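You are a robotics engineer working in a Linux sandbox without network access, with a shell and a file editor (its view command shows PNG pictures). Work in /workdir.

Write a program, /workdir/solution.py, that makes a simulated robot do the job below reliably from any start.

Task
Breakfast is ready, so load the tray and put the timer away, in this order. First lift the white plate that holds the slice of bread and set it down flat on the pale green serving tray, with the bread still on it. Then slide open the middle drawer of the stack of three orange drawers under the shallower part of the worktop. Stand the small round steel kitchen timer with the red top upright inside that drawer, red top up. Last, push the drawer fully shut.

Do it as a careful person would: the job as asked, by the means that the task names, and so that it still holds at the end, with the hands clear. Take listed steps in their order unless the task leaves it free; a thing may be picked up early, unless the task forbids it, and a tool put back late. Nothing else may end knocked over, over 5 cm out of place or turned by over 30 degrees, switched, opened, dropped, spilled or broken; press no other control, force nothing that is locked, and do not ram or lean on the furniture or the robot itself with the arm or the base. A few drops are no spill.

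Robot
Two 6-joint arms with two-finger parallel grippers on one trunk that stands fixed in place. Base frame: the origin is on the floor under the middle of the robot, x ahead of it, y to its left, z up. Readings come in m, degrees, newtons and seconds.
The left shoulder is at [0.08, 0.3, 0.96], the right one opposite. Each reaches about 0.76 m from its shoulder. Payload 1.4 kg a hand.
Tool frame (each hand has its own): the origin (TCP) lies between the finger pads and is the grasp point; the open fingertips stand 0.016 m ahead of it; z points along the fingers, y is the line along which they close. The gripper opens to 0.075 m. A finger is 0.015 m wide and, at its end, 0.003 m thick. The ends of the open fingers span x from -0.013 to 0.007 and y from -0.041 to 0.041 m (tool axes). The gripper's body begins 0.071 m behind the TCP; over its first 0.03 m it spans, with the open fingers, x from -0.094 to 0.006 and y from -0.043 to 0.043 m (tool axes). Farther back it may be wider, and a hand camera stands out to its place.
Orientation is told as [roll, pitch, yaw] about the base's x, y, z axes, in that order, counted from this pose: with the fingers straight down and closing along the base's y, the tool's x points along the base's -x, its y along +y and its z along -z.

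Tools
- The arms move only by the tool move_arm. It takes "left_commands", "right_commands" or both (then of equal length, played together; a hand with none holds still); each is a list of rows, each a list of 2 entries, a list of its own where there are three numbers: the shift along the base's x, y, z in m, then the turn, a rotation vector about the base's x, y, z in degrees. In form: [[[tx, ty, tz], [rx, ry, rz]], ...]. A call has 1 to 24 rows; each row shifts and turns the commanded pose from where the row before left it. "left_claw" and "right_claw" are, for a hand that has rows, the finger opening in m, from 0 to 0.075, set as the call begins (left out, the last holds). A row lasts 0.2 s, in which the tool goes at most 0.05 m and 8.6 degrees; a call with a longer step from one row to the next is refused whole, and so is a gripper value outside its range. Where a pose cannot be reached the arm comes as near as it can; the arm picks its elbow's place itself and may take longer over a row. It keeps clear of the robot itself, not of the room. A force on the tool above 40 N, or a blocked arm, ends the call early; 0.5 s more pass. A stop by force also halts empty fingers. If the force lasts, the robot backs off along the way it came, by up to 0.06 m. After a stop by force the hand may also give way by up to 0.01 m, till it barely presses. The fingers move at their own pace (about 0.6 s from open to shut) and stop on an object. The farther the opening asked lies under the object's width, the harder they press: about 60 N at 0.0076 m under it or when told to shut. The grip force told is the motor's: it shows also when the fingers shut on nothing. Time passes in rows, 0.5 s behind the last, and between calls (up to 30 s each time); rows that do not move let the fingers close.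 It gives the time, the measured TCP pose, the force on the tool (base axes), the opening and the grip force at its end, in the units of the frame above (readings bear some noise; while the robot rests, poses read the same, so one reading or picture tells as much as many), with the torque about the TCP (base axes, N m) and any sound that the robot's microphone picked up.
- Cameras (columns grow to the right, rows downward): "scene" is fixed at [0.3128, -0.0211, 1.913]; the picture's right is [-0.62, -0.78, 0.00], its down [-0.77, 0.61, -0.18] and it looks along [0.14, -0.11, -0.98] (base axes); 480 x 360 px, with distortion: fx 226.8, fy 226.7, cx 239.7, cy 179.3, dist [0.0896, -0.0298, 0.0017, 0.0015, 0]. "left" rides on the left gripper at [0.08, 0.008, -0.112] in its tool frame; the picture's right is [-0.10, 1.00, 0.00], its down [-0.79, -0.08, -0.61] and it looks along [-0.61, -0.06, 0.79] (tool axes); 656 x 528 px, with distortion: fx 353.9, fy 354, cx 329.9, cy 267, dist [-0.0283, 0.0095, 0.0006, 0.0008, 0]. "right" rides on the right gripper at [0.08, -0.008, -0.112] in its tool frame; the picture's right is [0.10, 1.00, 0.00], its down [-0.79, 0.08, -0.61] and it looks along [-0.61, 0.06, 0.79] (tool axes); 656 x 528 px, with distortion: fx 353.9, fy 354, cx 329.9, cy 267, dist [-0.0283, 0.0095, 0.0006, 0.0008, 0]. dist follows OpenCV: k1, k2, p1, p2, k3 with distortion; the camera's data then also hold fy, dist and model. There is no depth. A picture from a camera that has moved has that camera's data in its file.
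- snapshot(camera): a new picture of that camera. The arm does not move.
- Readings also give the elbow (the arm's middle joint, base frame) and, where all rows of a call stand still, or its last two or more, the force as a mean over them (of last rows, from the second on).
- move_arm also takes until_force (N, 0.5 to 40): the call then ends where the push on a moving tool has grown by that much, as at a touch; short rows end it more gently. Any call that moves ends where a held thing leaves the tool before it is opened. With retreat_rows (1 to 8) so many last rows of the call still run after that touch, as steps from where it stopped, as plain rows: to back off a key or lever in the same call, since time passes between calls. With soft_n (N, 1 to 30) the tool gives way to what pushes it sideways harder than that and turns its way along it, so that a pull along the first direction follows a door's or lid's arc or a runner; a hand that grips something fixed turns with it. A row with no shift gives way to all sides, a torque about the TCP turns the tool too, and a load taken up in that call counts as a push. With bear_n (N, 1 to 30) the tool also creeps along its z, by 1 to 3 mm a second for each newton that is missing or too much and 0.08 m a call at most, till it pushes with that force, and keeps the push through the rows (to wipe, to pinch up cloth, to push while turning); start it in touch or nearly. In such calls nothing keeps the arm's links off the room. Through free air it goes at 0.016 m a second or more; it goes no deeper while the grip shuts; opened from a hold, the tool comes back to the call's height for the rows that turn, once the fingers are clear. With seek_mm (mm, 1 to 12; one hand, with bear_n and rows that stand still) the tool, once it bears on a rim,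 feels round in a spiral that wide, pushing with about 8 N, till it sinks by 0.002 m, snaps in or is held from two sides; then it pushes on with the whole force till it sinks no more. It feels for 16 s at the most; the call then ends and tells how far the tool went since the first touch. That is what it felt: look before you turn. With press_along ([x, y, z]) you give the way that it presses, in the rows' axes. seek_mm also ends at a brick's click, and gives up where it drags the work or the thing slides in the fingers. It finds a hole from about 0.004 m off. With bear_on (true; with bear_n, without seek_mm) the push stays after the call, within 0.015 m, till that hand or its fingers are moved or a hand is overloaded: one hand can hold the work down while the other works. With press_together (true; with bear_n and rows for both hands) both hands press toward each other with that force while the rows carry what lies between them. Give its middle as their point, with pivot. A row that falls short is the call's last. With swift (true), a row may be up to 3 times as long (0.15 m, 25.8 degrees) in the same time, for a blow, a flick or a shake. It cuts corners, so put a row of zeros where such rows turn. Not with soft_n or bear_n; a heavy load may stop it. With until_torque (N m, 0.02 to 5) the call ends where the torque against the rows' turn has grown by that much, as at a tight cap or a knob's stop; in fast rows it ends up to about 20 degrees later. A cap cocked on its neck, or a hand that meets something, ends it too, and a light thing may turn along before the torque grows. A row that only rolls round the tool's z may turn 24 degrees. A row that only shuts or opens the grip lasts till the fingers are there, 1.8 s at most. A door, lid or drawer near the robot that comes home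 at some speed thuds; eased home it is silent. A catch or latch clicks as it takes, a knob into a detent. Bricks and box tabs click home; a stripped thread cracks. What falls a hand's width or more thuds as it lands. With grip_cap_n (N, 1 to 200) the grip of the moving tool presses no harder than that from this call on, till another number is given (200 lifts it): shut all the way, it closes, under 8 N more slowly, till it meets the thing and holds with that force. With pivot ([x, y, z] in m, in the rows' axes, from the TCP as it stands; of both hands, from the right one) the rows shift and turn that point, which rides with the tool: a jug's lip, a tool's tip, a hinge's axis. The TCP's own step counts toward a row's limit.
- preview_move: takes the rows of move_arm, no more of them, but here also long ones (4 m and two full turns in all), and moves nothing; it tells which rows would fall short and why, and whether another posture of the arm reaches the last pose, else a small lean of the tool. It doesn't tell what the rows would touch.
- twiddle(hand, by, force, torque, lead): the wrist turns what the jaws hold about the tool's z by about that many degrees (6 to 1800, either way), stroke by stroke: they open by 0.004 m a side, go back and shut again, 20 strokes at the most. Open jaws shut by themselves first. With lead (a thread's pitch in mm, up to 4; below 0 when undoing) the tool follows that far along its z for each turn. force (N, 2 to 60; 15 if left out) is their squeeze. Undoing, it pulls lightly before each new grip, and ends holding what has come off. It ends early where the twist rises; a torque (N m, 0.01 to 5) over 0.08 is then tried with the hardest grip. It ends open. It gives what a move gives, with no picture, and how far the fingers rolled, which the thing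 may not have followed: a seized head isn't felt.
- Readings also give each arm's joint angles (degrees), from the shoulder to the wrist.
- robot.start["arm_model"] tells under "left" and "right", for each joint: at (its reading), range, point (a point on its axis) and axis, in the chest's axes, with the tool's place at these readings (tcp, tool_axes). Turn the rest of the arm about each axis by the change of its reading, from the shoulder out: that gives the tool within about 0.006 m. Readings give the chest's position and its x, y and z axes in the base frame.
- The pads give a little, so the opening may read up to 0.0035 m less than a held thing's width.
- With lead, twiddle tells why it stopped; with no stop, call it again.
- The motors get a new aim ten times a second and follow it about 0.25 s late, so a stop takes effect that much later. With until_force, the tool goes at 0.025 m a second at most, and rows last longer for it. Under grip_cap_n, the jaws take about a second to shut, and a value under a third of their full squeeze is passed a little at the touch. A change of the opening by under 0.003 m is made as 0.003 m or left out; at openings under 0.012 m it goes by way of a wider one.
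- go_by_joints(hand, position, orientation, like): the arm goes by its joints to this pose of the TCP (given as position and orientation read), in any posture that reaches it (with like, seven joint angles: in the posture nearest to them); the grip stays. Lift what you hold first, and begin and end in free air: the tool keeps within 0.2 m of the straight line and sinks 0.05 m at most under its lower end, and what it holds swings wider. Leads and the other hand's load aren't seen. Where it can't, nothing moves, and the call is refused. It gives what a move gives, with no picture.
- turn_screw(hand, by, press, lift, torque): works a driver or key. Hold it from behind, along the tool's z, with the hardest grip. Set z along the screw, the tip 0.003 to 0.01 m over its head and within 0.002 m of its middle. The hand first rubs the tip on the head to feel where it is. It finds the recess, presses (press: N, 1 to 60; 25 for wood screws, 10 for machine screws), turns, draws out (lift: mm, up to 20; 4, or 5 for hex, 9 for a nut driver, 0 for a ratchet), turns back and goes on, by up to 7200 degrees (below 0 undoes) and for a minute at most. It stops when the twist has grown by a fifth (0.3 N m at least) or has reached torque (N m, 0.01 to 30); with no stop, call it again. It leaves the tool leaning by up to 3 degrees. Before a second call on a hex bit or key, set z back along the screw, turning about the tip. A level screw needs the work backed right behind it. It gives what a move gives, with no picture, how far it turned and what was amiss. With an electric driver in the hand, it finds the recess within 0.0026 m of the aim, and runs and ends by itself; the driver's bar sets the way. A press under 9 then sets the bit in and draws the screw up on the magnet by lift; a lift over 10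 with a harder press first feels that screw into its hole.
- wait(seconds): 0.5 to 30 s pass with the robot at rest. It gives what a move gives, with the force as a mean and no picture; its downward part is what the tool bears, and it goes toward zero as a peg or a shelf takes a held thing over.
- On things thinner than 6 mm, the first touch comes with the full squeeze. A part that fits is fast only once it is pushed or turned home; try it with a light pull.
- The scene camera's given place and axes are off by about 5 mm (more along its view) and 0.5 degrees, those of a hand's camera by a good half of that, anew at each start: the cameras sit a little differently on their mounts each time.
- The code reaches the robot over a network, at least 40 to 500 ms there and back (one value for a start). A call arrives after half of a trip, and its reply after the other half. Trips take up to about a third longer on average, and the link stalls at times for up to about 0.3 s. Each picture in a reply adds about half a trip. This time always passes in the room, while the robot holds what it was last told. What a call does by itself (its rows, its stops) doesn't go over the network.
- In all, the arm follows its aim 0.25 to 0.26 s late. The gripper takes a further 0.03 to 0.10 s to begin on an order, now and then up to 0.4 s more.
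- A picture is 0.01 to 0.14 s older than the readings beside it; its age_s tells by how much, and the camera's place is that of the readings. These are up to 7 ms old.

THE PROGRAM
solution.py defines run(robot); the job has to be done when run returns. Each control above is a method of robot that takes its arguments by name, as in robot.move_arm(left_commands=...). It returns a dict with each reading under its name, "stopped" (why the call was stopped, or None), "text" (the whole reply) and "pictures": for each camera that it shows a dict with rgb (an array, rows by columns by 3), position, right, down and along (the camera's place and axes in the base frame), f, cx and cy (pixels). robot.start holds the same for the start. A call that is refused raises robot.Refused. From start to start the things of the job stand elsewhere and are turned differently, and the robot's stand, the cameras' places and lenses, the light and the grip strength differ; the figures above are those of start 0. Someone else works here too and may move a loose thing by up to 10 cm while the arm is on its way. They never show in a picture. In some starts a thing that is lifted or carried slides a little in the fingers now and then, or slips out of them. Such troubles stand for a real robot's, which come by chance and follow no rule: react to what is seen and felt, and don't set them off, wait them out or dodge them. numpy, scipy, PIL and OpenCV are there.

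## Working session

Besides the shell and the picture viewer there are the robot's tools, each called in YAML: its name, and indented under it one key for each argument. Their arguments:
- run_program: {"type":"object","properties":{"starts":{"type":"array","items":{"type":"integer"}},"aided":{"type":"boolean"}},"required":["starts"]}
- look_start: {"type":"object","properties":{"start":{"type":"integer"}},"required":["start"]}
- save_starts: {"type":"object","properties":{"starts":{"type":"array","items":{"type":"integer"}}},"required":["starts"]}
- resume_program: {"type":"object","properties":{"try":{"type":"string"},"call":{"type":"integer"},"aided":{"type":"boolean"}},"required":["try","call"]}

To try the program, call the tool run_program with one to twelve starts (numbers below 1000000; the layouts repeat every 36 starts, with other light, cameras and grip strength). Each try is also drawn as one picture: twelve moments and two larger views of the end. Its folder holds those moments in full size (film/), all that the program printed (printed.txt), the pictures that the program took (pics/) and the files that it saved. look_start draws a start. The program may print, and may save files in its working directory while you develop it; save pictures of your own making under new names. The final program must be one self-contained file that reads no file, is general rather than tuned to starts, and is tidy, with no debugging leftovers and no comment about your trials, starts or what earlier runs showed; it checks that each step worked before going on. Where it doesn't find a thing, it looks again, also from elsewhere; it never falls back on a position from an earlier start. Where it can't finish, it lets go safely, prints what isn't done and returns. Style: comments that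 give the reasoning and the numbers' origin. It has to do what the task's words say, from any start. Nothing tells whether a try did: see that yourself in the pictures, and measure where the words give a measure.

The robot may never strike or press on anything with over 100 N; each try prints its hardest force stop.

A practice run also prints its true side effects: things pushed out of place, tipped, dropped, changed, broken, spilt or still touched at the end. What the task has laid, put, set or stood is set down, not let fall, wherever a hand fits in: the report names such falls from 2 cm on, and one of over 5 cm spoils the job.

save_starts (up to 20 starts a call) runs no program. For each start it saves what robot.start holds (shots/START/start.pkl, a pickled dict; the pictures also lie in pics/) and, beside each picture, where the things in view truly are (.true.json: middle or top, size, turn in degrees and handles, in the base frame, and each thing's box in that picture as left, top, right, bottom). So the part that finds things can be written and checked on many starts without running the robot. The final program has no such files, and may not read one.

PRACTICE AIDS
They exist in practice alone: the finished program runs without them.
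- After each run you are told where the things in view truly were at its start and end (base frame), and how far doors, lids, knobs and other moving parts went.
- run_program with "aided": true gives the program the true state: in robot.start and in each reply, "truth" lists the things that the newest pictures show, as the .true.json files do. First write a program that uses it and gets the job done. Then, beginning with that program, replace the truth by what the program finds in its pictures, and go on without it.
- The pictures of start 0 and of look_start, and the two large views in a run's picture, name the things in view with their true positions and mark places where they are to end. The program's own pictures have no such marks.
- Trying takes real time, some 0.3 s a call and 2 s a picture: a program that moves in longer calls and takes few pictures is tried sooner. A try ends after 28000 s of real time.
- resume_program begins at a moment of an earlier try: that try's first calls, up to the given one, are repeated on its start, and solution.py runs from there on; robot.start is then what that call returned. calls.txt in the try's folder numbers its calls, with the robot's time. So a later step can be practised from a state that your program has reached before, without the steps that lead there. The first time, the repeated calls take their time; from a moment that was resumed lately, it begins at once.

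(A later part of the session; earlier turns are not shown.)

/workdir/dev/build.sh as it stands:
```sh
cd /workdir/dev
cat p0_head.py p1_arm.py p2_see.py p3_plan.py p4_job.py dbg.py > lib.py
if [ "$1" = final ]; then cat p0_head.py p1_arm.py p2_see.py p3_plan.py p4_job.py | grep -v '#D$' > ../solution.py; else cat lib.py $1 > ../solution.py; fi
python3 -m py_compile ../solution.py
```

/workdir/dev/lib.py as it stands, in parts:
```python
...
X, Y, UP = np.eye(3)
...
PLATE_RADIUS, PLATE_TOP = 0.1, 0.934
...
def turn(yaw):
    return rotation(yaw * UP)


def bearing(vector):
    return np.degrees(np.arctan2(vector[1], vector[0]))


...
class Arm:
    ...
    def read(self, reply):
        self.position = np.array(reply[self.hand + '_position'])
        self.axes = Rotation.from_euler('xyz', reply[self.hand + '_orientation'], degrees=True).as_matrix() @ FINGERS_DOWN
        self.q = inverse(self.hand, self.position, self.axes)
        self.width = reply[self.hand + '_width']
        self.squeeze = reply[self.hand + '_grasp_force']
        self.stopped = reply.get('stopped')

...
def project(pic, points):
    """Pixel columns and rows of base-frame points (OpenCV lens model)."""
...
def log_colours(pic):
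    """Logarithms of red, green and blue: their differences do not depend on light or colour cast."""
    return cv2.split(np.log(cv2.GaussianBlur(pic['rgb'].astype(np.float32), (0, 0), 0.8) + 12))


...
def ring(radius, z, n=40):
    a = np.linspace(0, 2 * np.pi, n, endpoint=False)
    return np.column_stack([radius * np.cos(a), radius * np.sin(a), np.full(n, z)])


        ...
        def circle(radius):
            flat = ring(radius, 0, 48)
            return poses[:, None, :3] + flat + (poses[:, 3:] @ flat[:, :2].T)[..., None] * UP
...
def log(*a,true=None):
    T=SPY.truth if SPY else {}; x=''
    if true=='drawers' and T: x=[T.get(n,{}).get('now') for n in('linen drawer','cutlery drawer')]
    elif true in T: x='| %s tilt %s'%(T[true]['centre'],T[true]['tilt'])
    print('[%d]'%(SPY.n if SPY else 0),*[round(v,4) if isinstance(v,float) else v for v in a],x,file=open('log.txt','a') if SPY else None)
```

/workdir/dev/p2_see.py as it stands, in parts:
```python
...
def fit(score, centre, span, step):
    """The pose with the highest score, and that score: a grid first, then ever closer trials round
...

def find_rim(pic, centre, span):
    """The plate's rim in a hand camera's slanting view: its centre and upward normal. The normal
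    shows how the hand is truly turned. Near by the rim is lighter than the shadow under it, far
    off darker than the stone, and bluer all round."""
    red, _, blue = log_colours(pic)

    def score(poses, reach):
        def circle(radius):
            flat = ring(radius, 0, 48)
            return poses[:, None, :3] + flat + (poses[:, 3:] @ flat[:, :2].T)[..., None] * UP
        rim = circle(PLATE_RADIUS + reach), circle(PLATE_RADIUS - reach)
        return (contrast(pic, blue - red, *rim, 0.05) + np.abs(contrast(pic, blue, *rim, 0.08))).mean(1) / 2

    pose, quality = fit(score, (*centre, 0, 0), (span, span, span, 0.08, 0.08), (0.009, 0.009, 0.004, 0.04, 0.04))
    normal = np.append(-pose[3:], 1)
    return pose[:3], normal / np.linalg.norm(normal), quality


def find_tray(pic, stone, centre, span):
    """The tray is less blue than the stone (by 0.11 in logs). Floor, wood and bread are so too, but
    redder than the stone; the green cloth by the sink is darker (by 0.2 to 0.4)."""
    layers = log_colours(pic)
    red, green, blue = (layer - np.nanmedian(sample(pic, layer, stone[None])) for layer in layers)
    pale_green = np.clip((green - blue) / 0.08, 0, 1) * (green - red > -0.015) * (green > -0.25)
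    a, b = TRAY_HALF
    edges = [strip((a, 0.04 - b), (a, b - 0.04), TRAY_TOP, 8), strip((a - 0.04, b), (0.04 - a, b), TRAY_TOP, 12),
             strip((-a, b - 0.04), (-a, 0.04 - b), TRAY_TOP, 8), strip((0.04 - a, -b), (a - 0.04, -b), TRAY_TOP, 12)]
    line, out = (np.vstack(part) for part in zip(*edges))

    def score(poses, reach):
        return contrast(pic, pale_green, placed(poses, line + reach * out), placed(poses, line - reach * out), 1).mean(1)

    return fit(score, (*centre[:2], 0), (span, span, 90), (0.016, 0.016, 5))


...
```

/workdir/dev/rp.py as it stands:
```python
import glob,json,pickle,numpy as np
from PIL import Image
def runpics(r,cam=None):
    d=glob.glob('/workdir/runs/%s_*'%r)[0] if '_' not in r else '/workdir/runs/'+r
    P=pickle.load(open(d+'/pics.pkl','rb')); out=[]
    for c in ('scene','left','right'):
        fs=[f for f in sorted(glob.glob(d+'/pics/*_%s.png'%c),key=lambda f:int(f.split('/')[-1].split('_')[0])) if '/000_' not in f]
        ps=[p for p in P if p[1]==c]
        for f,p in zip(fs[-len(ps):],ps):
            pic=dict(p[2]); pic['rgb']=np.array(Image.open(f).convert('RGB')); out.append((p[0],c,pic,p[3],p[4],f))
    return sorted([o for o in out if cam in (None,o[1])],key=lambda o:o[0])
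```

```bash
cd /workdir/runs; for s in 026_start0 026_start4 026_start20 027_start1011 027_start1039 027_start1032; do echo $s; sed '/plan drawer/,$d' $s/log.txt | grep " rim\| in \[\|grip\|lifted\|over\|down\|open\|STOP\|plan plate" | tail -9 | cut -c1-150; done; sed -n 12,20p 027_start1009/trace.txt | cut -c1-190
```

```text
026_start0
[8] plan plate ('right', 24.59206068916726, 90) 0.0281 
[14] rim [ 0.7027 -0.2092  0.9087] [ 0.0569 -0.0442  0.9974] 0.58 | [0.7, -0.21, 0.924] tilt 0
[16] rim [ 0.711  -0.2097  0.9092] [ 0.0606 -0.0502  0.9969] 0.57 | [0.7, -0.21, 0.924] tilt 0
[21] in [-1.3624  0.8608 -1.0966] | [0.7, -0.21, 0.924] tilt 0
[22] grip 0.004 [ 0.6345 -0.2449  0.9159] | [0.702, -0.208, 0.927] tilt 3
[24] lifted 0.0042 [ 0.6353 -0.2438  0.9453] [-0.0073  0.2558 -0.1438  1.5063  0.0829  0.2271] | [0.701, -0.207, 0.959] tilt 3
[26] over 0.0042 [ 0.6489 -0.5066  0.9463] [ 0.6888 -0.4918  4.8448] 0.66 | [0.723, -0.497, 0.958] tilt 2
[28] down 0.004 [ 0.648  -0.5078  0.9145] | [0.723, -0.499, 0.928] tilt 1
[29] open 0.0141 [ 0.6487 -0.5082  0.916 ] | [0.723, -0.499, 0.927] tilt 0
026_start4
[8] plan plate ('right', 19.393473311661708, 90) 0.0286 
[14] rim [ 0.6481 -0.2512  0.9379] [-0.0277 -0.0202  0.9994] 0.65 | [0.65, -0.26, 0.924] tilt 0
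[16] rim [ 0.65   -0.2506  0.9371] [-0.0286 -0.0231  0.9993] 0.56 | [0.65, -0.26, 0.924] tilt 0
[18] in [0.3117 0.0532 0.3113] | [0.65, -0.26, 0.924] tilt 0
[19] grip 0.0049 [ 0.5694 -0.2789  0.9315] | [0.652, -0.259, 0.926] tilt 2
[21] lifted 0.0046 [ 0.5706 -0.2763  0.9637] [-0.2246  0.0523 -0.1905  1.2112  0.0991  0.0429] | [0.653, -0.256, 0.959] tilt 5
[25] over 0.0049 [ 0.5874 -0.566   0.9634] [ 0.646  -0.5774  3.6788] 0.79 | [0.672, -0.567, 0.954] tilt 3
[27] down 0.0046 [ 0.5865 -0.5688  0.9355] | [0.672, -0.57, 0.93] tilt 3
[28] open 0.0148 [ 0.5867 -0.5699  0.9378] | [0.672, -0.571, 0.927] tilt 0
026_start20
[8] plan plate ('right', 19.95174136936025, -90) 0.0369 
[13] rim [ 0.5993 -0.2571  0.9336] [-0.0085  0.0075  0.9999] 0.69 | [0.6, -0.26, 0.924] tilt 0
[15] rim [ 0.609  -0.2631  0.9306] [-0.0211 -0.0021  0.9998] 0.67 | [0.6, -0.26, 0.924] tilt 0
[20] in [ 0.9723 -3.2138  1.5098] | [0.6, -0.26, 0.924] tilt 0
[21] grip 0.0046 [ 0.5303 -0.2923  0.9295] | [0.604, -0.259, 0.928] tilt 4
[22] lifted 0.0043 [ 0.5307 -0.2928  0.9546] [ 0.1486 -0.0732  0.234   0.6716 -0.0979 -0.0884] | [0.605, -0.258, 0.951] tilt 5
[25] over 0.0043 [ 0.5888 -0.6125  0.9628] [ 0.6337 -0.5918  4.4072] 0.73 | [0.672, -0.596, 0.957] tilt 5
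[27] down 0.0043 [ 0.5902 -0.613   0.935 ] | [0.672, -0.599, 0.931] tilt 5
[28] open 0.0142 [ 0.5905 -0.6134  0.9357] | [0.672, -0.598, 0.927] tilt 0
027_start1011
[8] plan plate ('right', -30.51384097581937, 90) 0.0068 
[14] rim [ 0.4053 -0.5007  0.9339] [-0.0442  0.0641  0.997 ] 0.53 | [0.417, -0.502, 0.924] tilt 0
[16] rim [ 0.4183 -0.5048  0.9343] [-0.0023  0.0399  0.9992] 0.63 | [0.417, -0.502, 0.924] tilt 0
[20] in [1.7611 0.3444 1.609 ] | [0.417, -0.502, 0.924] tilt 0
[21] grip 0.0048 [ 0.3467 -0.4609  0.9338] | [0.42, -0.503, 0.926] tilt 2
[23] lifted 0.0048 [ 0.347  -0.4618  0.9593] [ 0.1083 -0.3121  0.2216  0.8031 -0.0758 -0.0782] | [0.42, -0.503, 0.953] tilt 1
[26] over 0.0048 [ 0.2042 -0.6966  0.9648] [  0.2518  -0.7294 -43.8595] 0.81 | [0.266, -0.755, 0.954] tilt 1
[28] down 0.0046 [ 0.2026 -0.6988  0.9367] | [0.265, -0.756, 0.928] tilt 1
[29] open 0.0137 [ 0.2038 -0.6997  0.9395] | [0.265, -0.756, 0.927] tilt 0
027_start1039
[8] plan plate ('right', 24.073668519387233, 90) 0.0256 
[14] rim [ 0.7545 -0.1565  0.9265] [ 0.0028 -0.0296  0.9996] 0.49 | [0.75, -0.16, 0.924] tilt 0
[16] rim [ 0.7444 -0.1639  0.9229] [-0.0634 -0.0629  0.996 ] 0.49 | [0.75, -0.16, 0.924] tilt 0
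[21] in [ 2.6323 -3.1432  9.5115] | [0.75, -0.16, 0.924] tilt 0
[22] grip 0.004 [ 0.6681 -0.2053  0.9206] | [0.751, -0.164, 0.933] tilt 8
[25] lifted 0.004 [ 0.6673 -0.2074  0.941 ] [ 0.2306  0.3675 -0.1998  0.9404 -0.1519 -0.0522] | [0.747, -0.159, 0.95] tilt 8
[27] over 0.004 [ 0.686  -0.4708  0.9483] [ 0.7558 -0.4699 -7.8854] 0.64 | [0.777, -0.474, 0.96] tilt 10
[29] down 0.004 [ 0.6896 -0.4712  0.9265] | [0.781, -0.478, 0.944] tilt 10
[30] open 0.014 [ 0.6903 -0.4709  0.9271] | [0.782, -0.477, 0.927] tilt 0
027_start1032
[59] rim [0.7097 0.019  0.9298] [-0.004  -0.0759  0.9971] 0.59 | [0.7, -0.01, 0.924] tilt 0
[61] rim [0.7102 0.0335 0.9201] [ 0.0619 -0.0836  0.9946] 0.41 | [0.7, -0.01, 0.924] tilt 0
[68] plan plate ('right', 19.863527773993138, -90) 0.0356 
[73] rim [ 0.6993 -0.0112  0.9547] [-0.0764 -0.0271  0.9967] 0.63 | [0.7, -0.01, 0.924] tilt 0
[75] rim [ 0.7079 -0.012   0.9546] [-0.0621 -0.0291  0.9976] 0.61 | [0.7, -0.01, 0.924] tilt 0
[77] in [-0.9556  0.0972 -0.1346] | [0.7, -0.01, 0.924] tilt 0
[78] grip 0.0046 [ 0.6262 -0.0411  0.9456] | [0.703, -0.009, 0.927] tilt 3
[79] STOP stopped in row 5 (right hand): the arm was blocked; the commanded pose is now the measured one 
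[79] lifted 0.0046 [ 0.6204 -0.0437  0.9504] [ 0.3415 -0.2088 -0.1872  0.599  -0.5213  0.0555] | [0.697, -0.014, 0.928] tilt 4
19 move_arm right 7 t 31.8 p [0.5605, 0.1152, 0.962] q [49.8, 48.9, 0.0, 76.5, -15.6, 117.3, -76.6] F [-6.0, -6.3, -0.3] w 0.03
20 move_arm right 3 t 33.3 p [0.5605, 0.1148, 0.9555] q [49.6, 49.2, 0.0, 76.6, -14.7, 116.4, -76.7] F [-3.3, -1.5, 1.7] w 0.0043
21 move_arm right 5 t 35.5 p [0.5549, 0.1138, 0.9591] q [49.9, 47.7, 0.0, 77.5, -12.9, 116.2, -77.1] F [-1.7, -1.5, -0.9] w 0.0043
22 move_arm right 6 t 37.5 p [0.52, 0.0998, 0.9625] q [51.9, 40.4, 0.0, 89.0, -15.9, 118.1, -76.1] F [5.0, 5.8, -3.7] w 0.0043
23 move_arm right 6 t 39.9 p [0.5115, 0.0945, 0.997] q [51.9, 37.0, 0.0, 78.5, 8.3, 116.4, -75.6] F [0.1, 1.4, -1.7] w 0.0043
24 move_arm right 20 t 44.6 p [0.4507, -0.438, 1.12] q [-8.3, -4.1, 0.0, 95.2, 34.3, 110.4, -32.3] F [5.4, -0.3, 0.0] w 0.0043
25 move_arm right 15 t 48.3 p [0.1125, -0.5436, 1.0068] q [-76.3, -27.7, 0.0, 123.5, 49.1, 93.5, 4.4] F [1.5, -2.0, -1.2] w 0.0043
28 go_by_joints left 0 t 51.1 p [0.3041, 0.4427, 1.0411] q [-30.1, -5.6, 0.0, 95.9, 69.2, 90.5, 0.4] F [-2.1, -0.8, -3.7] w 0.0749
30 go_by_joints left 0 t 53.1 p [0.3421, 0.3011, 1.0416] q [-0.2, -5.3, 0.0, 95.4, 69.7, 90.4, 1.0] F [-1.7, 0.5, -2.8] w 0.0749
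```

```bash
cd /workdir/dev; cat > t3.py <<'E'
import sys
from lib import *
from rp import *
import re
ims=[]
for r in sys.argv[1:]:
    d=glob.glob('/workdir/runs/'+r)[0]; L=open(d+'/log.txt').read()
    rims={int(m[0]):(np.array(m[1].split(),float),np.array(m[2].split(),float)) for m in re.findall(r'\[(\d+)\] rim \[(.*?)\] \[(.*?)\]',L)}
    for n,c,pic,last,T,f in runpics(r):
        if n in list(rims)[:2]:
            c0,nn=rims[n]; fl=ring(0.1,0,60); P=c0+fl-(fl@nn/nn[2])[:,None]*UP
            u,v=project(pic,P); im=pic['rgb'].copy()
            for a,b in zip(u,v): cv2.circle(im,(int(a),int(b)),1,(255,0,0),-1)
            ims.append(cv2.resize(np.rot90(im,-1 if c=='right' else 1)[60:-120].copy(),None,fx=0.8,fy=0.8))
rows=[np.hstack(ims[i:i+4]) for i in range(0,len(ims),4)]
Image.fromarray(np.vstack(rows)).save('/workdir/pics/t.png')
E
python3 t3.py 026_start0 027_start1009 027_start1010 027_start1032
```

```text
(no output)
```

View /workdir/pics/t.png

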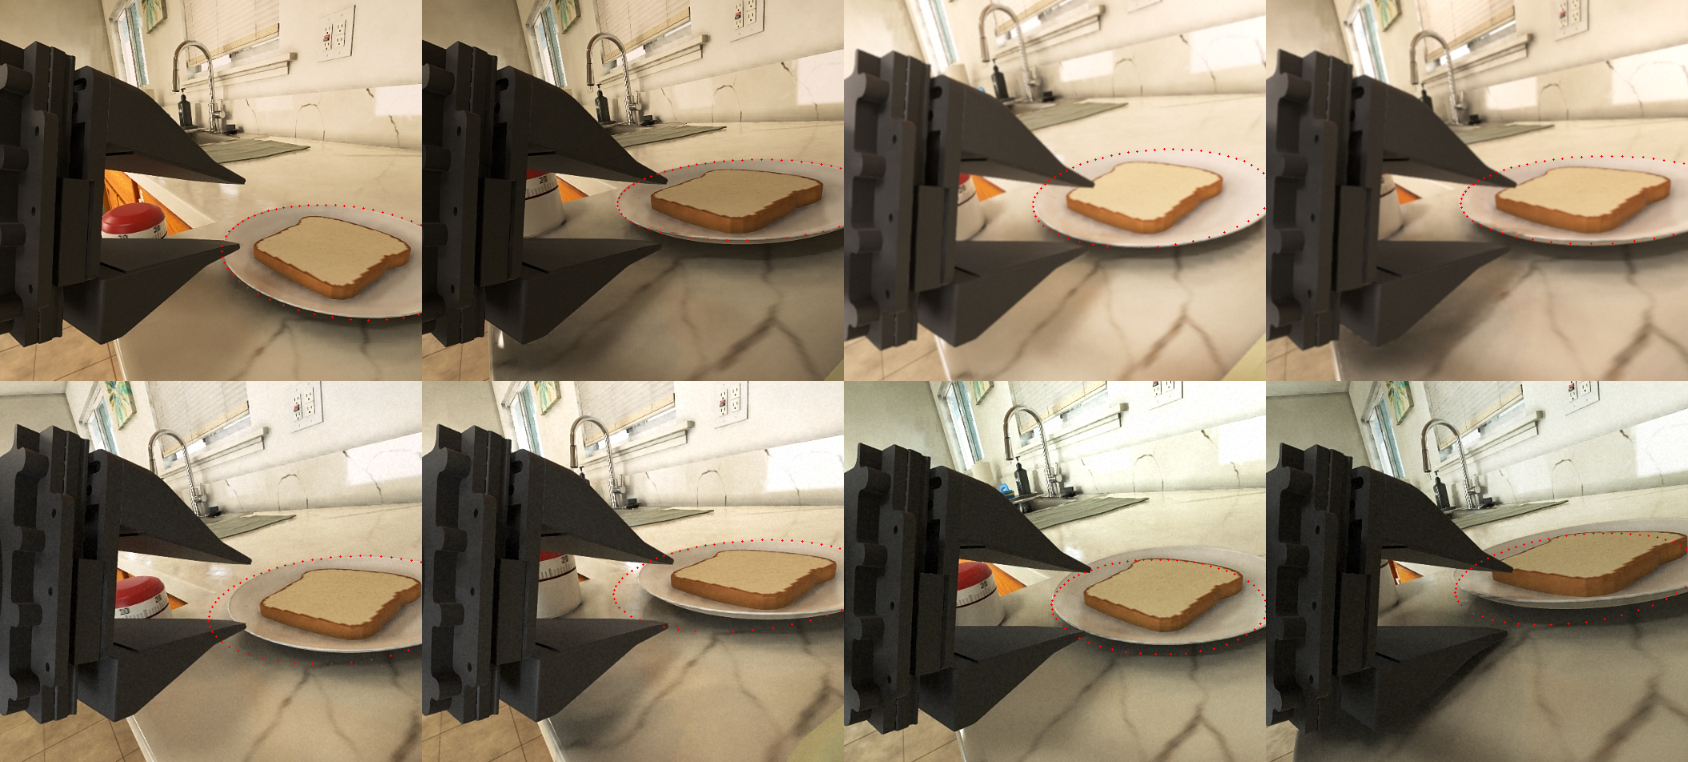

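```bash
cd /workdir/dev; cat > t4.py <<'E'
import sys
from lib import *
from rp import *
import re
def rimpics(runs,first=2):
    for r in runs:
        d=glob.glob('/workdir/runs/'+r)[0]; L=open(d+'/log.txt').read()
        rims={int(m[0]):(np.array(m[1].split(),float),np.array(m[2].split(),float)) for m in re.findall(r'\[(\d+)\] rim \[(.*?)\] \[(.*?)\]',L)}
        for n,c,pic,last,T,f in runpics(r):
            if n in list(rims)[:first]: yield r,n,c,pic,last,rims[n]
def upright(pic,im):
    return np.rot90(im,-1 if pic['right'][2]<0 else 1)
if __name__=='__main__':
    ims=[]
    for r,n,c,pic,last,_ in rimpics(sys.argv[1:]):
        R,G,B=log_colours(pic); a=cv2.GaussianBlur(B-R,(0,0),1.2); a=np.clip((a-np.median(a))*800+110,0,255).astype(np.uint8)
        ims.append(cv2.resize(upright(pic,a)[190:-240,180:].copy(),None,fx=0.9,fy=0.9))
    rows=[np.hstack(ims[i:i+4]) for i in range(0,len(ims),4)]
    Image.fromarray(np.vstack(rows)).save('/workdir/pics/t.png')
E
python3 t4.py 026_start0 027_start1009 027_start1010 027_start1032 027_start1039 027_start1011 026_start20 026_start4
```

```text
(no output)
```

View /workdir/pics/t.png

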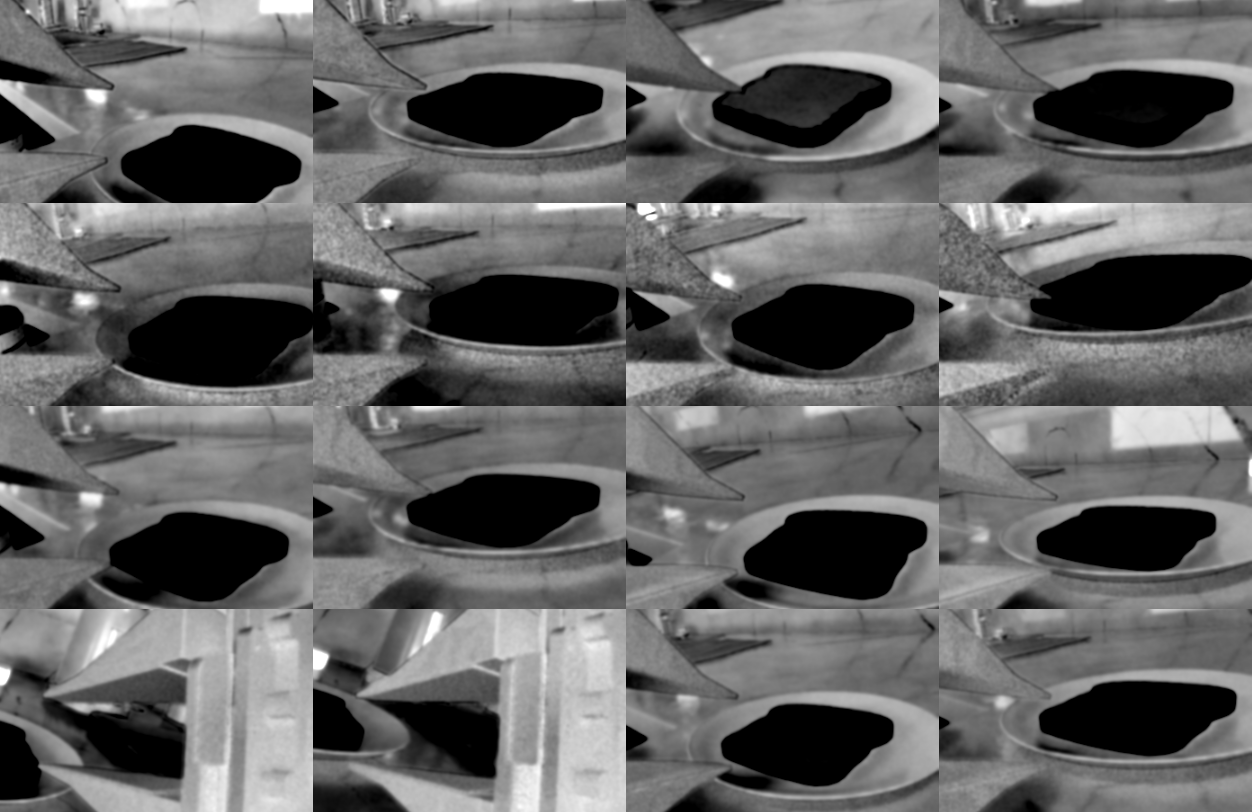

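```bash
cd /workdir/dev; python3 - <<'E'
s=open('p2_see.py').read()
a=s.index("def find_rim"); b=s.index("def find_tray")
s=s[:a]+'''def find_rim(pic, centre, span):
    """The plate's rim in a hand camera's slanting view: its centre and upward normal. The normal
    shows how the hand is truly turned. The near part is lighter than the shadow under it; the far
    part is bluer, and no lighter, than the stone behind it."""
    red, green, blue = log_colours(pic)
    tint = cv2.GaussianBlur(blue - red, (0, 0), 1.2)
    flat = ring(PLATE_RADIUS, 0, 60)
    toward = turn(bearing(pic['position'] - centre)) @ X
    near = np.clip(flat @ toward / PLATE_RADIUS, 0, 0.4) / 0.4

    def score(poses, reach):
        u, v = project(pic, poses[:, None, :3] + flat + (poses[:, 3:] @ flat[:, :2].T)[..., None] * UP)
        # The rim runs anticlockwise from above, so the picture's outward normal follows from it.
        du, dv = (np.roll(w, -1, 1) - np.roll(w, 1, 1) for w in (u, v))
        pixels = 800 * reach / np.maximum(np.hypot(du, dv), 1e-6)

        def rise(layer, cap):
            inner, outer = (cv2.remap(layer, (u + side * pixels * dv).astype(np.float32), (v - side * pixels * du).astype(np.float32),
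                                      cv2.INTER_LINEAR, borderValue=float('nan')) for side in (1, -1))
            return np.nan_to_num(np.clip((inner - outer) / cap, -1, 1))
        return (near * rise(green, 0.35) + (1 - near) * (0.75 * rise(tint, 0.035) - 0.25 * rise(green, 0.1))).mean(1)

    pose, quality = fit(score, (*centre, 0, 0), (span, span, span, 0.08, 0.08), (0.009, 0.009, 0.004, 0.04, 0.04))
    normal = np.append(-pose[3:], 1)
    return pose[:3], normal / np.linalg.norm(normal), quality


'''+s[b:]
open('p2_see.py','w').write(s)
E
bash build.sh; cat > t5.py <<'E'
from t4 import *
import time
ims=[]; prev=None
for k,(r,n,c,pic,last,(c0,n0)) in enumerate(rimpics(sys.argv[1:])):
    t=time.time()
    if k%2==0: g=np.append(c0[:2]+0.007,0.934); c1,nn,q=find_rim(pic,g,0.032)
    else: c1,nn,q=find_rim(pic,c1,0.012)
    print(r,n,c1,nn[:2],round(q,2),'old',c0,round(time.time()-t,1))
    fl=ring(0.1,0,40); P=c1+fl-(fl@nn/nn[2])[:,None]*UP
    u,v=project(pic,P); im=pic['rgb'].copy()
    for a,b in zip(u,v): cv2.circle(im,(int(round(a)),int(round(b))),1,(255,0,0),-1)
    im=upright(pic,im); im=im if pic['right'][2]<0 and 0 else im
    uu=upright(pic,np.dstack(np.meshgrid(np.arange(656),np.arange(528)))); d=np.abs(uu-[np.mean(u),np.mean(v)]).sum(2); y,x=np.unravel_index(d.argmin(),d.shape)
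    im=np.pad(im,((100,100),(200,200),(0,0))); ims.append(im[y+20:y+180,x+30:x+370])
while len(ims)%4: ims.append(0*ims[0])
Image.fromarray(np.vstack([np.hstack(ims[i:i+4]) for i in range(0,len(ims),4)])).save('/workdir/pics/t.png')
E
python3 t5.py 026_start0 027_start1009 027_start1010 027_start1032 027_start1039 027_start1011 026_start20 026_start4
```

```text
026_start0 14 [ 0.709  -0.2043  0.9049] [ 0.027  -0.0529] 0.55 old [ 0.7027 -0.2092  0.9087] 0.6
026_start0 16 [ 0.716  -0.2022  0.9053] [ 0.0391 -0.0558] 0.6 old [ 0.711  -0.2097  0.9092] 0.1
027_start1009 14 [0.649  0.149  0.9656] [-0.0949 -0.0924] 0.59 old [0.643  0.1477 0.9672] 0.7
027_start1009 16 [0.646  0.1536 0.964 ] [-0.0917 -0.0945] 0.53 old [0.6399 0.1462 0.9664] 0.1
027_start1010 14 [ 0.7776 -0.0509  0.9256] [-0.0939  0.0263] 0.49 old [ 0.7383 -0.06    0.9386] 0.6
027_start1010 16 [ 0.7764 -0.0435  0.9262] [-0.0736  0.0214] 0.45 old [ 0.736  -0.0502  0.934 ] 0.1
027_start1032 14 [0.7049 0.0028 0.9476] [-0.0788 -0.0319] 0.46 old [0.7076 0.0208 0.9301] 0.7
027_start1032 16 [0.7131 0.0047 0.944 ] [-0.1031 -0.0296] 0.36 old [0.7108 0.0362 0.93  ] 0.1
027_start1039 14 [ 0.7538 -0.1587  0.9289] [ 0.0438 -0.0394] 0.51 old [ 0.7545 -0.1565  0.9265] 0.6
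027_start1039 16 [ 0.765  -0.1461  0.9216] [-0.0216 -0.0285] 0.59 old [ 0.7444 -0.1639  0.9229] 0.1
027_start1011 14 [ 0.4202 -0.5023  0.9344] [-0.0066  0.0261] 0.55 old [ 0.4053 -0.5007  0.9339] 0.6
027_start1011 16 [ 0.428  -0.5053  0.9314] [-0.0258  0.0539] 0.67 old [ 0.4183 -0.5048  0.9343] 0.1
026_start20 13 [ 0.6089 -0.2583  0.9304] [-0.0336  0.0123] 0.61 old [ 0.5993 -0.2571  0.9336] 0.6
026_start20 15 [ 0.6075 -0.2607  0.9305] [-0.0047 -0.0034] 0.55 old [ 0.609  -0.2631  0.9306] 0.1
026_start4 14 [ 0.6474 -0.2539  0.9389] [-0.0075 -0.0305] 0.63 old [ 0.6481 -0.2512  0.9379] 0.6
026_start4 16 [ 0.6606 -0.2416  0.9325] [-0.0595 -0.0394] 0.56 old [ 0.65   -0.2506  0.9371] 0.1
```

View /workdir/pics/t.png

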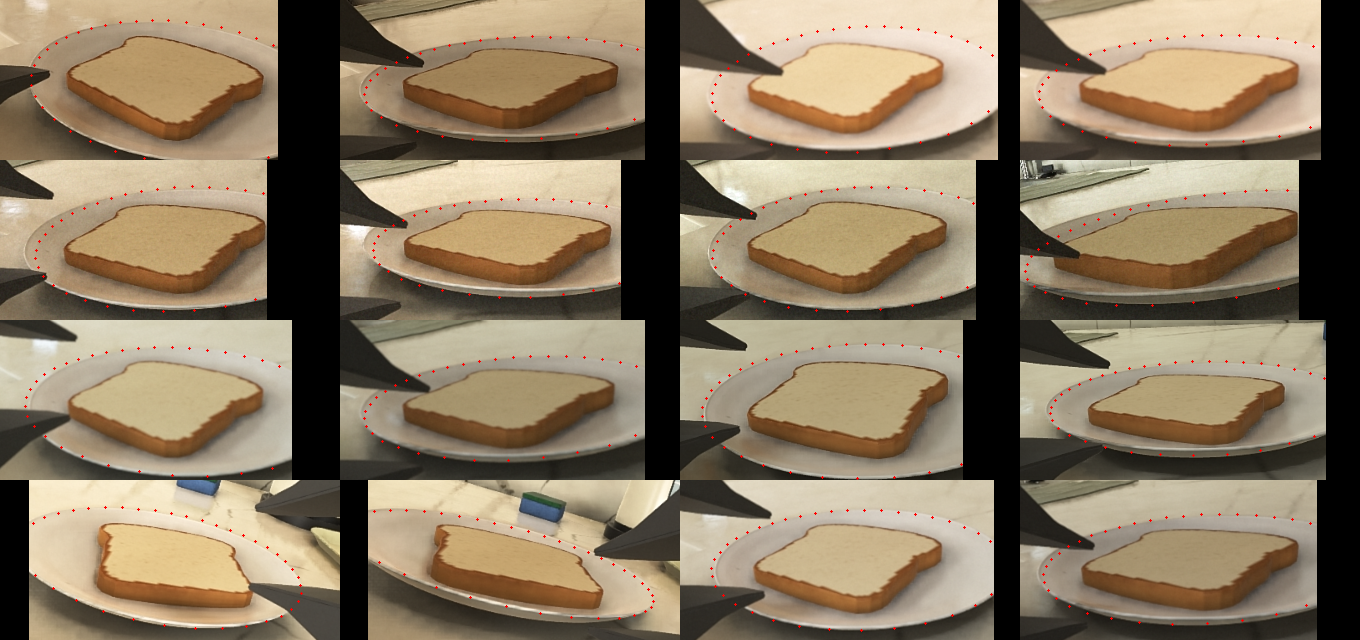

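```bash
cd /workdir/dev; cat > t6.py <<'E'
from t4 import *
ims=[]
for k,(r,n,c,pic,last,(c0,n0)) in enumerate(rimpics(sys.argv[1:])):
    if k%2==0:
        im=upright(pic,pic['rgb'])[220:440,200:528].astype(np.float32); im=np.clip(im*150/np.median(im),0,255).astype(np.uint8)
        ims.append(cv2.resize(im,None,fx=2,fy=2,interpolation=cv2.INTER_CUBIC))
Image.fromarray(np.vstack([np.hstack(ims[i:i+2]) for i in range(0,len(ims),2)])).save('/workdir/pics/t.png')
E
python3 t6.py 027_start1010 027_start1032 027_start1039 027_start1009
```

```text
(no output)
```

View /workdir/pics/t.png

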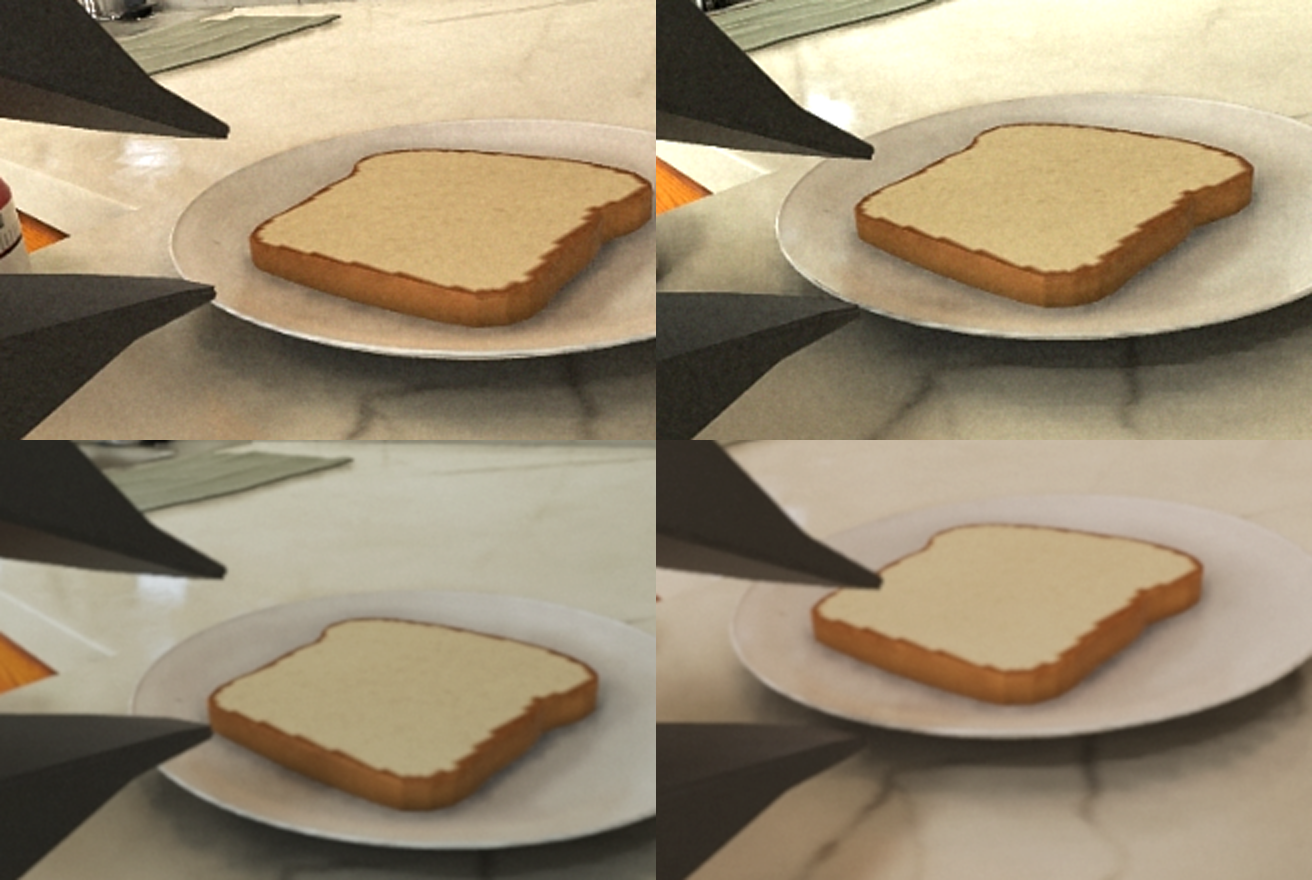

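```bash
cd /workdir/dev; cat > t6.py <<'E'
from t4 import *
ims=[]
for k,(r,n,c,pic,last,(c0,n0)) in enumerate(rimpics(sys.argv[1:])):
    if k%2==0:
        R,G,B=log_colours(pic)
        L=cv2.GaussianBlur(np.sqrt(pic['rgb'].astype(np.float32).mean(2)),(0,0),1.3)
        e=np.hypot(*np.gradient(L)); e=e-cv2.GaussianBlur(np.minimum(e,0.1),(0,0),5)
        a=cv2.GaussianBlur(B-G,(0,0),1.5); a=(a-np.median(a))*1200+110
        b=cv2.GaussianBlur(B+R-2*G,(0,0),1.5); b=(b-np.median(b))*1200+110
        ims.append(np.hstack([upright(pic,np.clip(x,0,255).astype(np.uint8))[230:420,200:528] for x in (e*255/0.05,a,b)]))
Image.fromarray(cv2.resize(np.vstack(ims),None,fx=1.2,fy=1.2)).save('/workdir/pics/t.png')
E
python3 t6.py 027_start1010 027_start1032 027_start1039 027_start1009
```

```text
(no output)
```

View /workdir/pics/t.png

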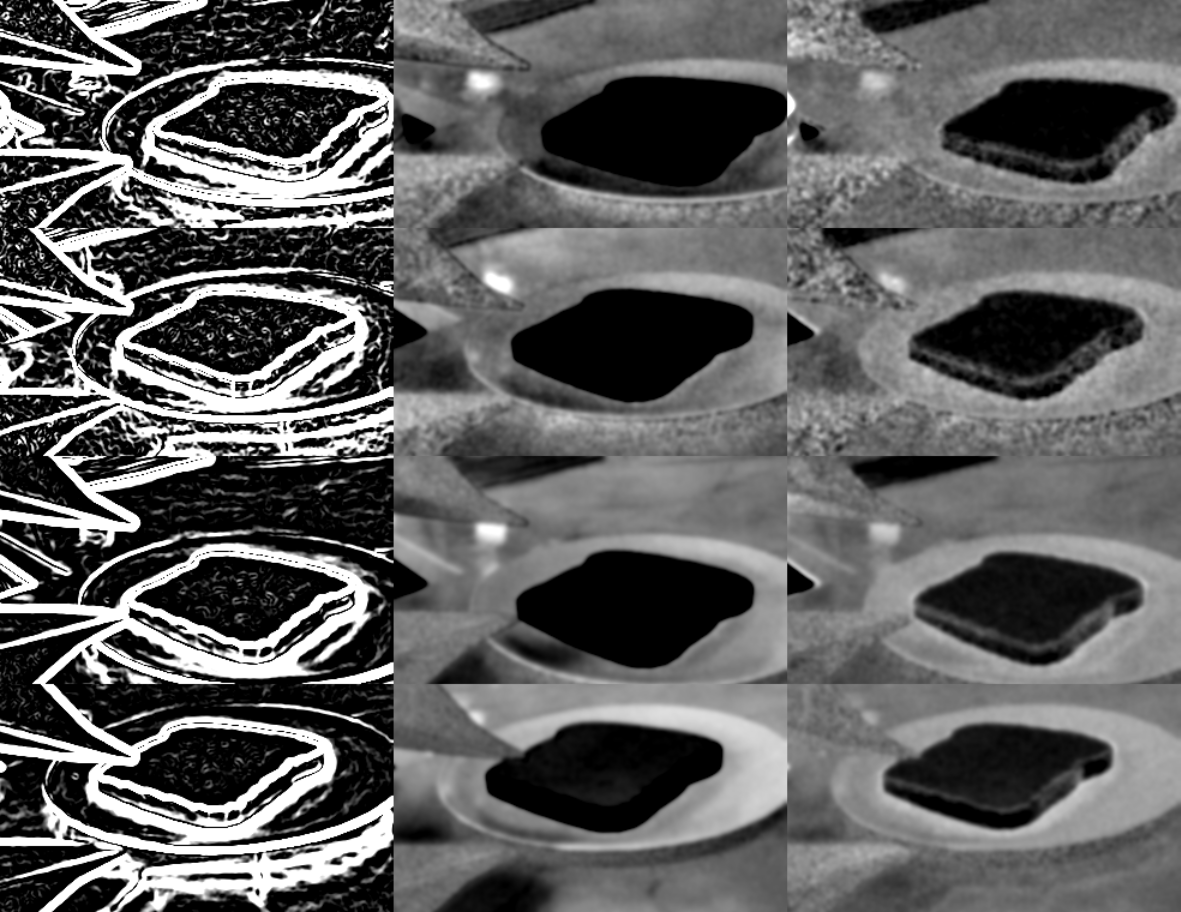

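```bash
cd /workdir/dev; python3 - <<'E'
s=open('p2_see.py').read()
a=s.index("def find_rim"); b=s.index("def find_tray")
s=s[:a]+'''def find_rim(pic, centre, span):
    """The plate's rim in a hand camera's slanting view: its centre and upward normal. The normal
    shows how the hand is truly turned. The plate is pinker than the stone and the shadow round it,
    and its near edge, seen 3 mm under the top, is lighter than that shadow."""
    red, green, blue = log_colours(pic)
    pink = cv2.GaussianBlur(red + blue - 2 * green, (0, 0), 1.5)
    rim = ring(PLATE_RADIUS, 0, 72)
    near = np.clip(rim @ turn(bearing(pic['position'] - centre)) @ X / PLATE_RADIUS - 0.4, 0, 0.3) / 0.3
    rim[:, 2] = -0.003 * near

    def score(poses, reach):
        u, v = project(pic, poses[:, None, :3] + rim + (poses[:, 3:] @ rim[:, :2].T)[..., None] * UP)
        du, dv = (np.roll(w, -1, 1) - np.roll(w, 1, 1) for w in (u, v))
        across = reach / np.maximum(np.hypot(du, dv), 1e-6)

        def rise(layer, cap, scale):
            """Sampled across the outline in the picture, where a metre of reach is scale pixels."""
            inner, outer = (cv2.remap(layer, np.float32(u + side * across * dv), np.float32(v - side * across * du),
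                                      cv2.INTER_LINEAR, borderValue=float('nan')) for side in (scale, -scale))
            return np.nan_to_num(np.clip((inner - outer) / cap, -1, 1))
        light = near * rise(green, 0.35, 700) + (1 - near) * 0.6 * np.abs(rise(green, 0.06, 500))
        return (0.65 * rise(pink, 0.035, 1000) + 0.35 * light).mean(1)

    pose, quality = fit(score, (*centre, 0, 0), (span, span, span, 0.08, 0.08), (0.009, 0.009, 0.004, 0.04, 0.04))
    normal = np.append(-pose[3:], 1)
    return pose[:3], normal / np.linalg.norm(normal), quality


'''+s[b:]
open('p2_see.py','w').write(s)
E
bash build.sh; python3 t5.py 026_start0 027_start1009 027_start1010 027_start1032 027_start1039 027_start1011 026_start20 026_start4 | cut -c1-75
```

```text
026_start0 14 [ 0.7061 -0.2041  0.9077] [ 0.0716 -0.043 ] 0.56 old [ 0.7027
026_start0 16 [ 0.714  -0.2025  0.909 ] [ 0.068  -0.0583] 0.63 old [ 0.711 
027_start1009 14 [0.6448 0.1471 0.9687] [-0.0611 -0.0762] 0.64 old [0.643  
027_start1009 16 [0.642  0.1521 0.9672] [-0.0626 -0.0897] 0.6 old [0.6399 0
027_start1010 14 [ 0.7726 -0.052   0.9296] [-0.0532  0.0243] 0.45 old [ 0.7
027_start1010 16 [ 0.7749 -0.0419  0.9291] [-0.0496  0.0274] 0.49 old [ 0.7
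027_start1032 14 [0.7022 0.0027 0.9509] [-0.0581 -0.0336] 0.56 old [0.7076 
027_start1032 16 [0.7047 0.0053 0.9497] [-0.0593 -0.0285] 0.46 old [0.7108 
027_start1039 14 [ 0.7593 -0.1521  0.9253] [ 0.0157 -0.03  ] 0.62 old [ 0.7
027_start1039 16 [ 0.7624 -0.1479  0.9252] [ 0.012  -0.0304] 0.66 old [ 0.7
027_start1011 14 [ 0.4279 -0.5043  0.9313] [-0.0202  0.0406] 0.61 old [ 0.4
027_start1011 16 [ 0.4248 -0.5033  0.9346] [0.0046 0.0356] 0.72 old [ 0.418
026_start20 13 [ 0.6073 -0.2577  0.9318] [-0.0026  0.001 ] 0.68 old [ 0.599
026_start20 15 [ 0.6084 -0.2608  0.9322] [0.0034 0.0064] 0.68 old [ 0.609  
026_start4 14 [ 0.6518 -0.252   0.9384] [-0.0094 -0.0275] 0.73 old [ 0.6481
026_start4 16 [ 0.6521 -0.2507  0.938 ] [-0.0115 -0.0122] 0.62 old [ 0.65  
```

View /workdir/pics/t.png

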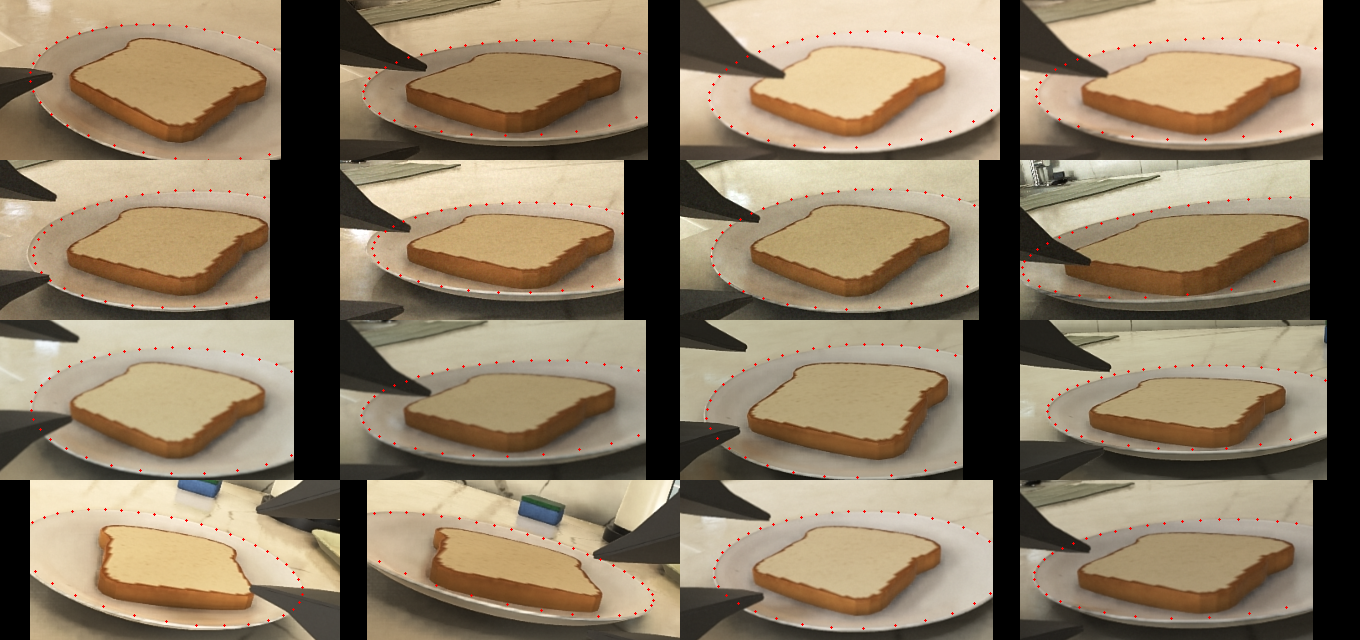

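```bash
cd /workdir/runs; awk '$1>=60 && $1<=74' 027_start1010/trace.txt | sed 's/q \[.*\] F/F/' | cut -c1-120; awk '$1>=38 && $1<=46' 027_start1010/trace.txt | sed 's/q \[.*\] F/F/' | cut -c1-120; grep -h "STOP\|TXT" 027_start{4,1011,1039}/log.txt | cut -c1-100; for s in 4 1011 1039; do grep -h "slit\|deep\|out \[\|pulled\|squeeze" 027_start$s/log.txt | cut -c1-130; echo; done
```

```text
60 move_arm left 3 t 100.0 p [0.6746, 0.3479, 0.6774] F [1.1, 0.4, 2.5] w 0.075
61 move_arm left 3 t 101.3 p [0.6769, 0.3436, 0.6773] F [-3.0, 0.1, 0.4] w 0.075
62 move_arm left 3 t 102.5 p [0.6762, 0.3472, 0.6794] F [1.6, 0.3, -2.4] w 0.075
63 move_arm left 3 t 103.9 p [0.6788, 0.3474, 0.6775] F [-3.7, -0.3, 3.4] w 0.075
64 move_arm left 3 t 105.1 p [0.6806, 0.3466, 0.6749] F [-4.9, -0.8, 4.0] w 0.075
65 move_arm left 3 t 106.4 p [0.6852, 0.3468, 0.6749] F [-3.3, -0.1, 4.0] w 0.075
66 move_arm left 3 t 107.6 p [0.6866, 0.3475, 0.6741] F [-3.7, -0.5, 3.6] w 0.075
67 move_arm left 3 t 108.9 p [0.6893, 0.3449, 0.6744] F [-4.8, -0.2, 4.3] w 0.075
68 move_arm left 3 t 110.2 p [0.6939, 0.347, 0.6744] F [0.2, -0.5, -1.3] w 0.075
69 move_arm left 3 t 111.5 p [0.6963, 0.346, 0.6738] F [-4.1, 0.8, 3.6] w 0.075
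70 move_arm left 3 t 112.8 p [0.6997, 0.3476, 0.6738] F [-4.5, -0.6, 4.4] w 0.075
71 move_arm left 3 t 114.0 p [0.7039, 0.3455, 0.6737] F [-4.5, -0.3, 3.8] w 0.075
72 move_arm left 3 t 115.3 p [0.7053, 0.3481, 0.6727] F [-15.8, -1.9, 11.2] w 0.075
73 move_arm left 3 t 116.5 p [0.7058, 0.3457, 0.6726] F [-24.8, -1.0, 14.9] w 0.0749
74 move_arm left 3 t 117.9 p [0.7059, 0.3476, 0.6739] F [-0.3, -0.4, 0.0] w 0.075
38 move_arm left 3 t 71.3 p [0.6638, 0.3468, 0.6333] F [-4.5, 0.3, 3.9] w 0.075
39 move_arm left 3 t 72.6 p [0.6672, 0.3438, 0.633] F [-3.8, -0.2, 4.1] w 0.075
40 move_arm left 3 t 73.9 p [0.6687, 0.3449, 0.632] F [-4.9, -1.0, 5.1] w 0.075
41 move_arm left 3 t 75.2 p [0.673, 0.3454, 0.6329] F [-3.5, -0.1, 4.1] w 0.075
42 move_arm left 3 t 76.4 p [0.6753, 0.3457, 0.6318] F [-4.5, -0.4, 3.9] w 0.075
43 move_arm left 3 t 77.7 p [0.6794, 0.3457, 0.6338] F [-4.8, -0.8, 3.5] w 0.075
44 move_arm left 3 t 78.9 p [0.6819, 0.3448, 0.6332] F [-3.7, 0.4, 4.3] w 0.075
45 move_arm left 3 t 80.2 p [0.684, 0.3455, 0.6319] F [-7.7, 0.3, 7.8] w 0.0749
46 move_arm left 3 t 81.5 p [0.6837, 0.3461, 0.63] F [-10.4, 0.0, 7.6] w 0.0749
[181] STOP stopped in row 4 (left hand): the held thing left the tool; the commanded pose is now the
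[236] TXT heard: thud 
[56] slit [0.1658 0.2475 0.6907] 0.0017 [-11.4, 2.4, 6.0] [-0.0, 0.0]
[74] slit [0.1856 0.2465 0.6922] 0.0215 [-9.9, 2.7, 7.1] [0.0, -0.0]
[83] deep [0.1356 0.2492 0.6709] [-2.2, 1.2, 3.2] [0.0692, -0.0]
[84] out [0.0629 0.2469 0.6772] [5.6, -0.2, -2.5] [0.1251, -0.0]
[87] pulled [-0.1574  0.245   0.6734] [-0.2422  1.712   1.5357  4.6034 -6.1398 -0.3232] [4.7, -1.7, 9.8] [0.3327, -0.0]
[89] squeeze 0.0198 48.3 0.3362 [0.3314, -0.0]

[59] slit [0.1648 0.1277 0.6884] 0.0006 [-9.7, 0.2, 5.7] [-0.0, 0.0]
[78] slit [0.1859 0.1268 0.693 ] 0.0218 [-9.5, 0.3, 6.0] [0.0, 0.0]
[87] deep [0.1396 0.1293 0.6718] [-6.7, -1.8, 1.5] [0.0657, -0.0]
[88] out [0.0587 0.1245 0.6719] [5.5, -0.9, -1.1] [0.1295, -0.0]
[90] pulled [-0.1814  0.1263  0.6724] [ 0.9332  0.1549 -0.5658 -3.0632  3.1698  0.6416] [0.1, -7.2, 4.1] [0.3663, -0.0]
[92] squeeze 0.0319 58.1 0.3694 [0.3664, -0.0]

[58] slit [0.1598 0.2471 0.6878] 0.0005 [-13.2, -0.9, 6.6] [-0.0, 0.0]
[75] slit [0.1807 0.2491 0.6933] 0.0214 [-21.2, 1.0, 10.2] [0.0, 0.0]
[84] deep [0.1264 0.2472 0.6727] [-8.1, 1.8, 3.2] [0.0774, -0.0]
[85] out [0.0586 0.2452 0.6818] [7.4, -0.1, -2.7] [0.1246, -0.0]
[86] pulled [-0.19    0.2494  0.6732] [-0.0157  0.6693 -0.484  -0.1357 -0.0777  0.2944] [0.9, -1.3, -3.2] [0.1506, -0.0]
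[88] squeeze 0.0155 0.1 0.3713 [0.1506, -0.0]
[146] slit [0.1807 0.2471 0.694 ] 0.021 [-19.1, 1.3, 9.4] [0.0, -0.0]
[155] deep [0.1257 0.2491 0.668 ] [-12.5, 1.4, 5.9] [0.0771, -0.0]
[156] out [0.0573 0.2474 0.6773] [-1.5, 0.8, -0.4] [0.1275, -0.0]
[159] pulled [-0.1824  0.2459  0.6743] [ 0.4739  1.7706  1.165   7.7315 -2.235  -0.4642] [4.2, -1.5, 6.0] [0.3599, -0.0]
[161] squeeze 0.0305 50.5 0.3572 [0.3534, -0.0]
```

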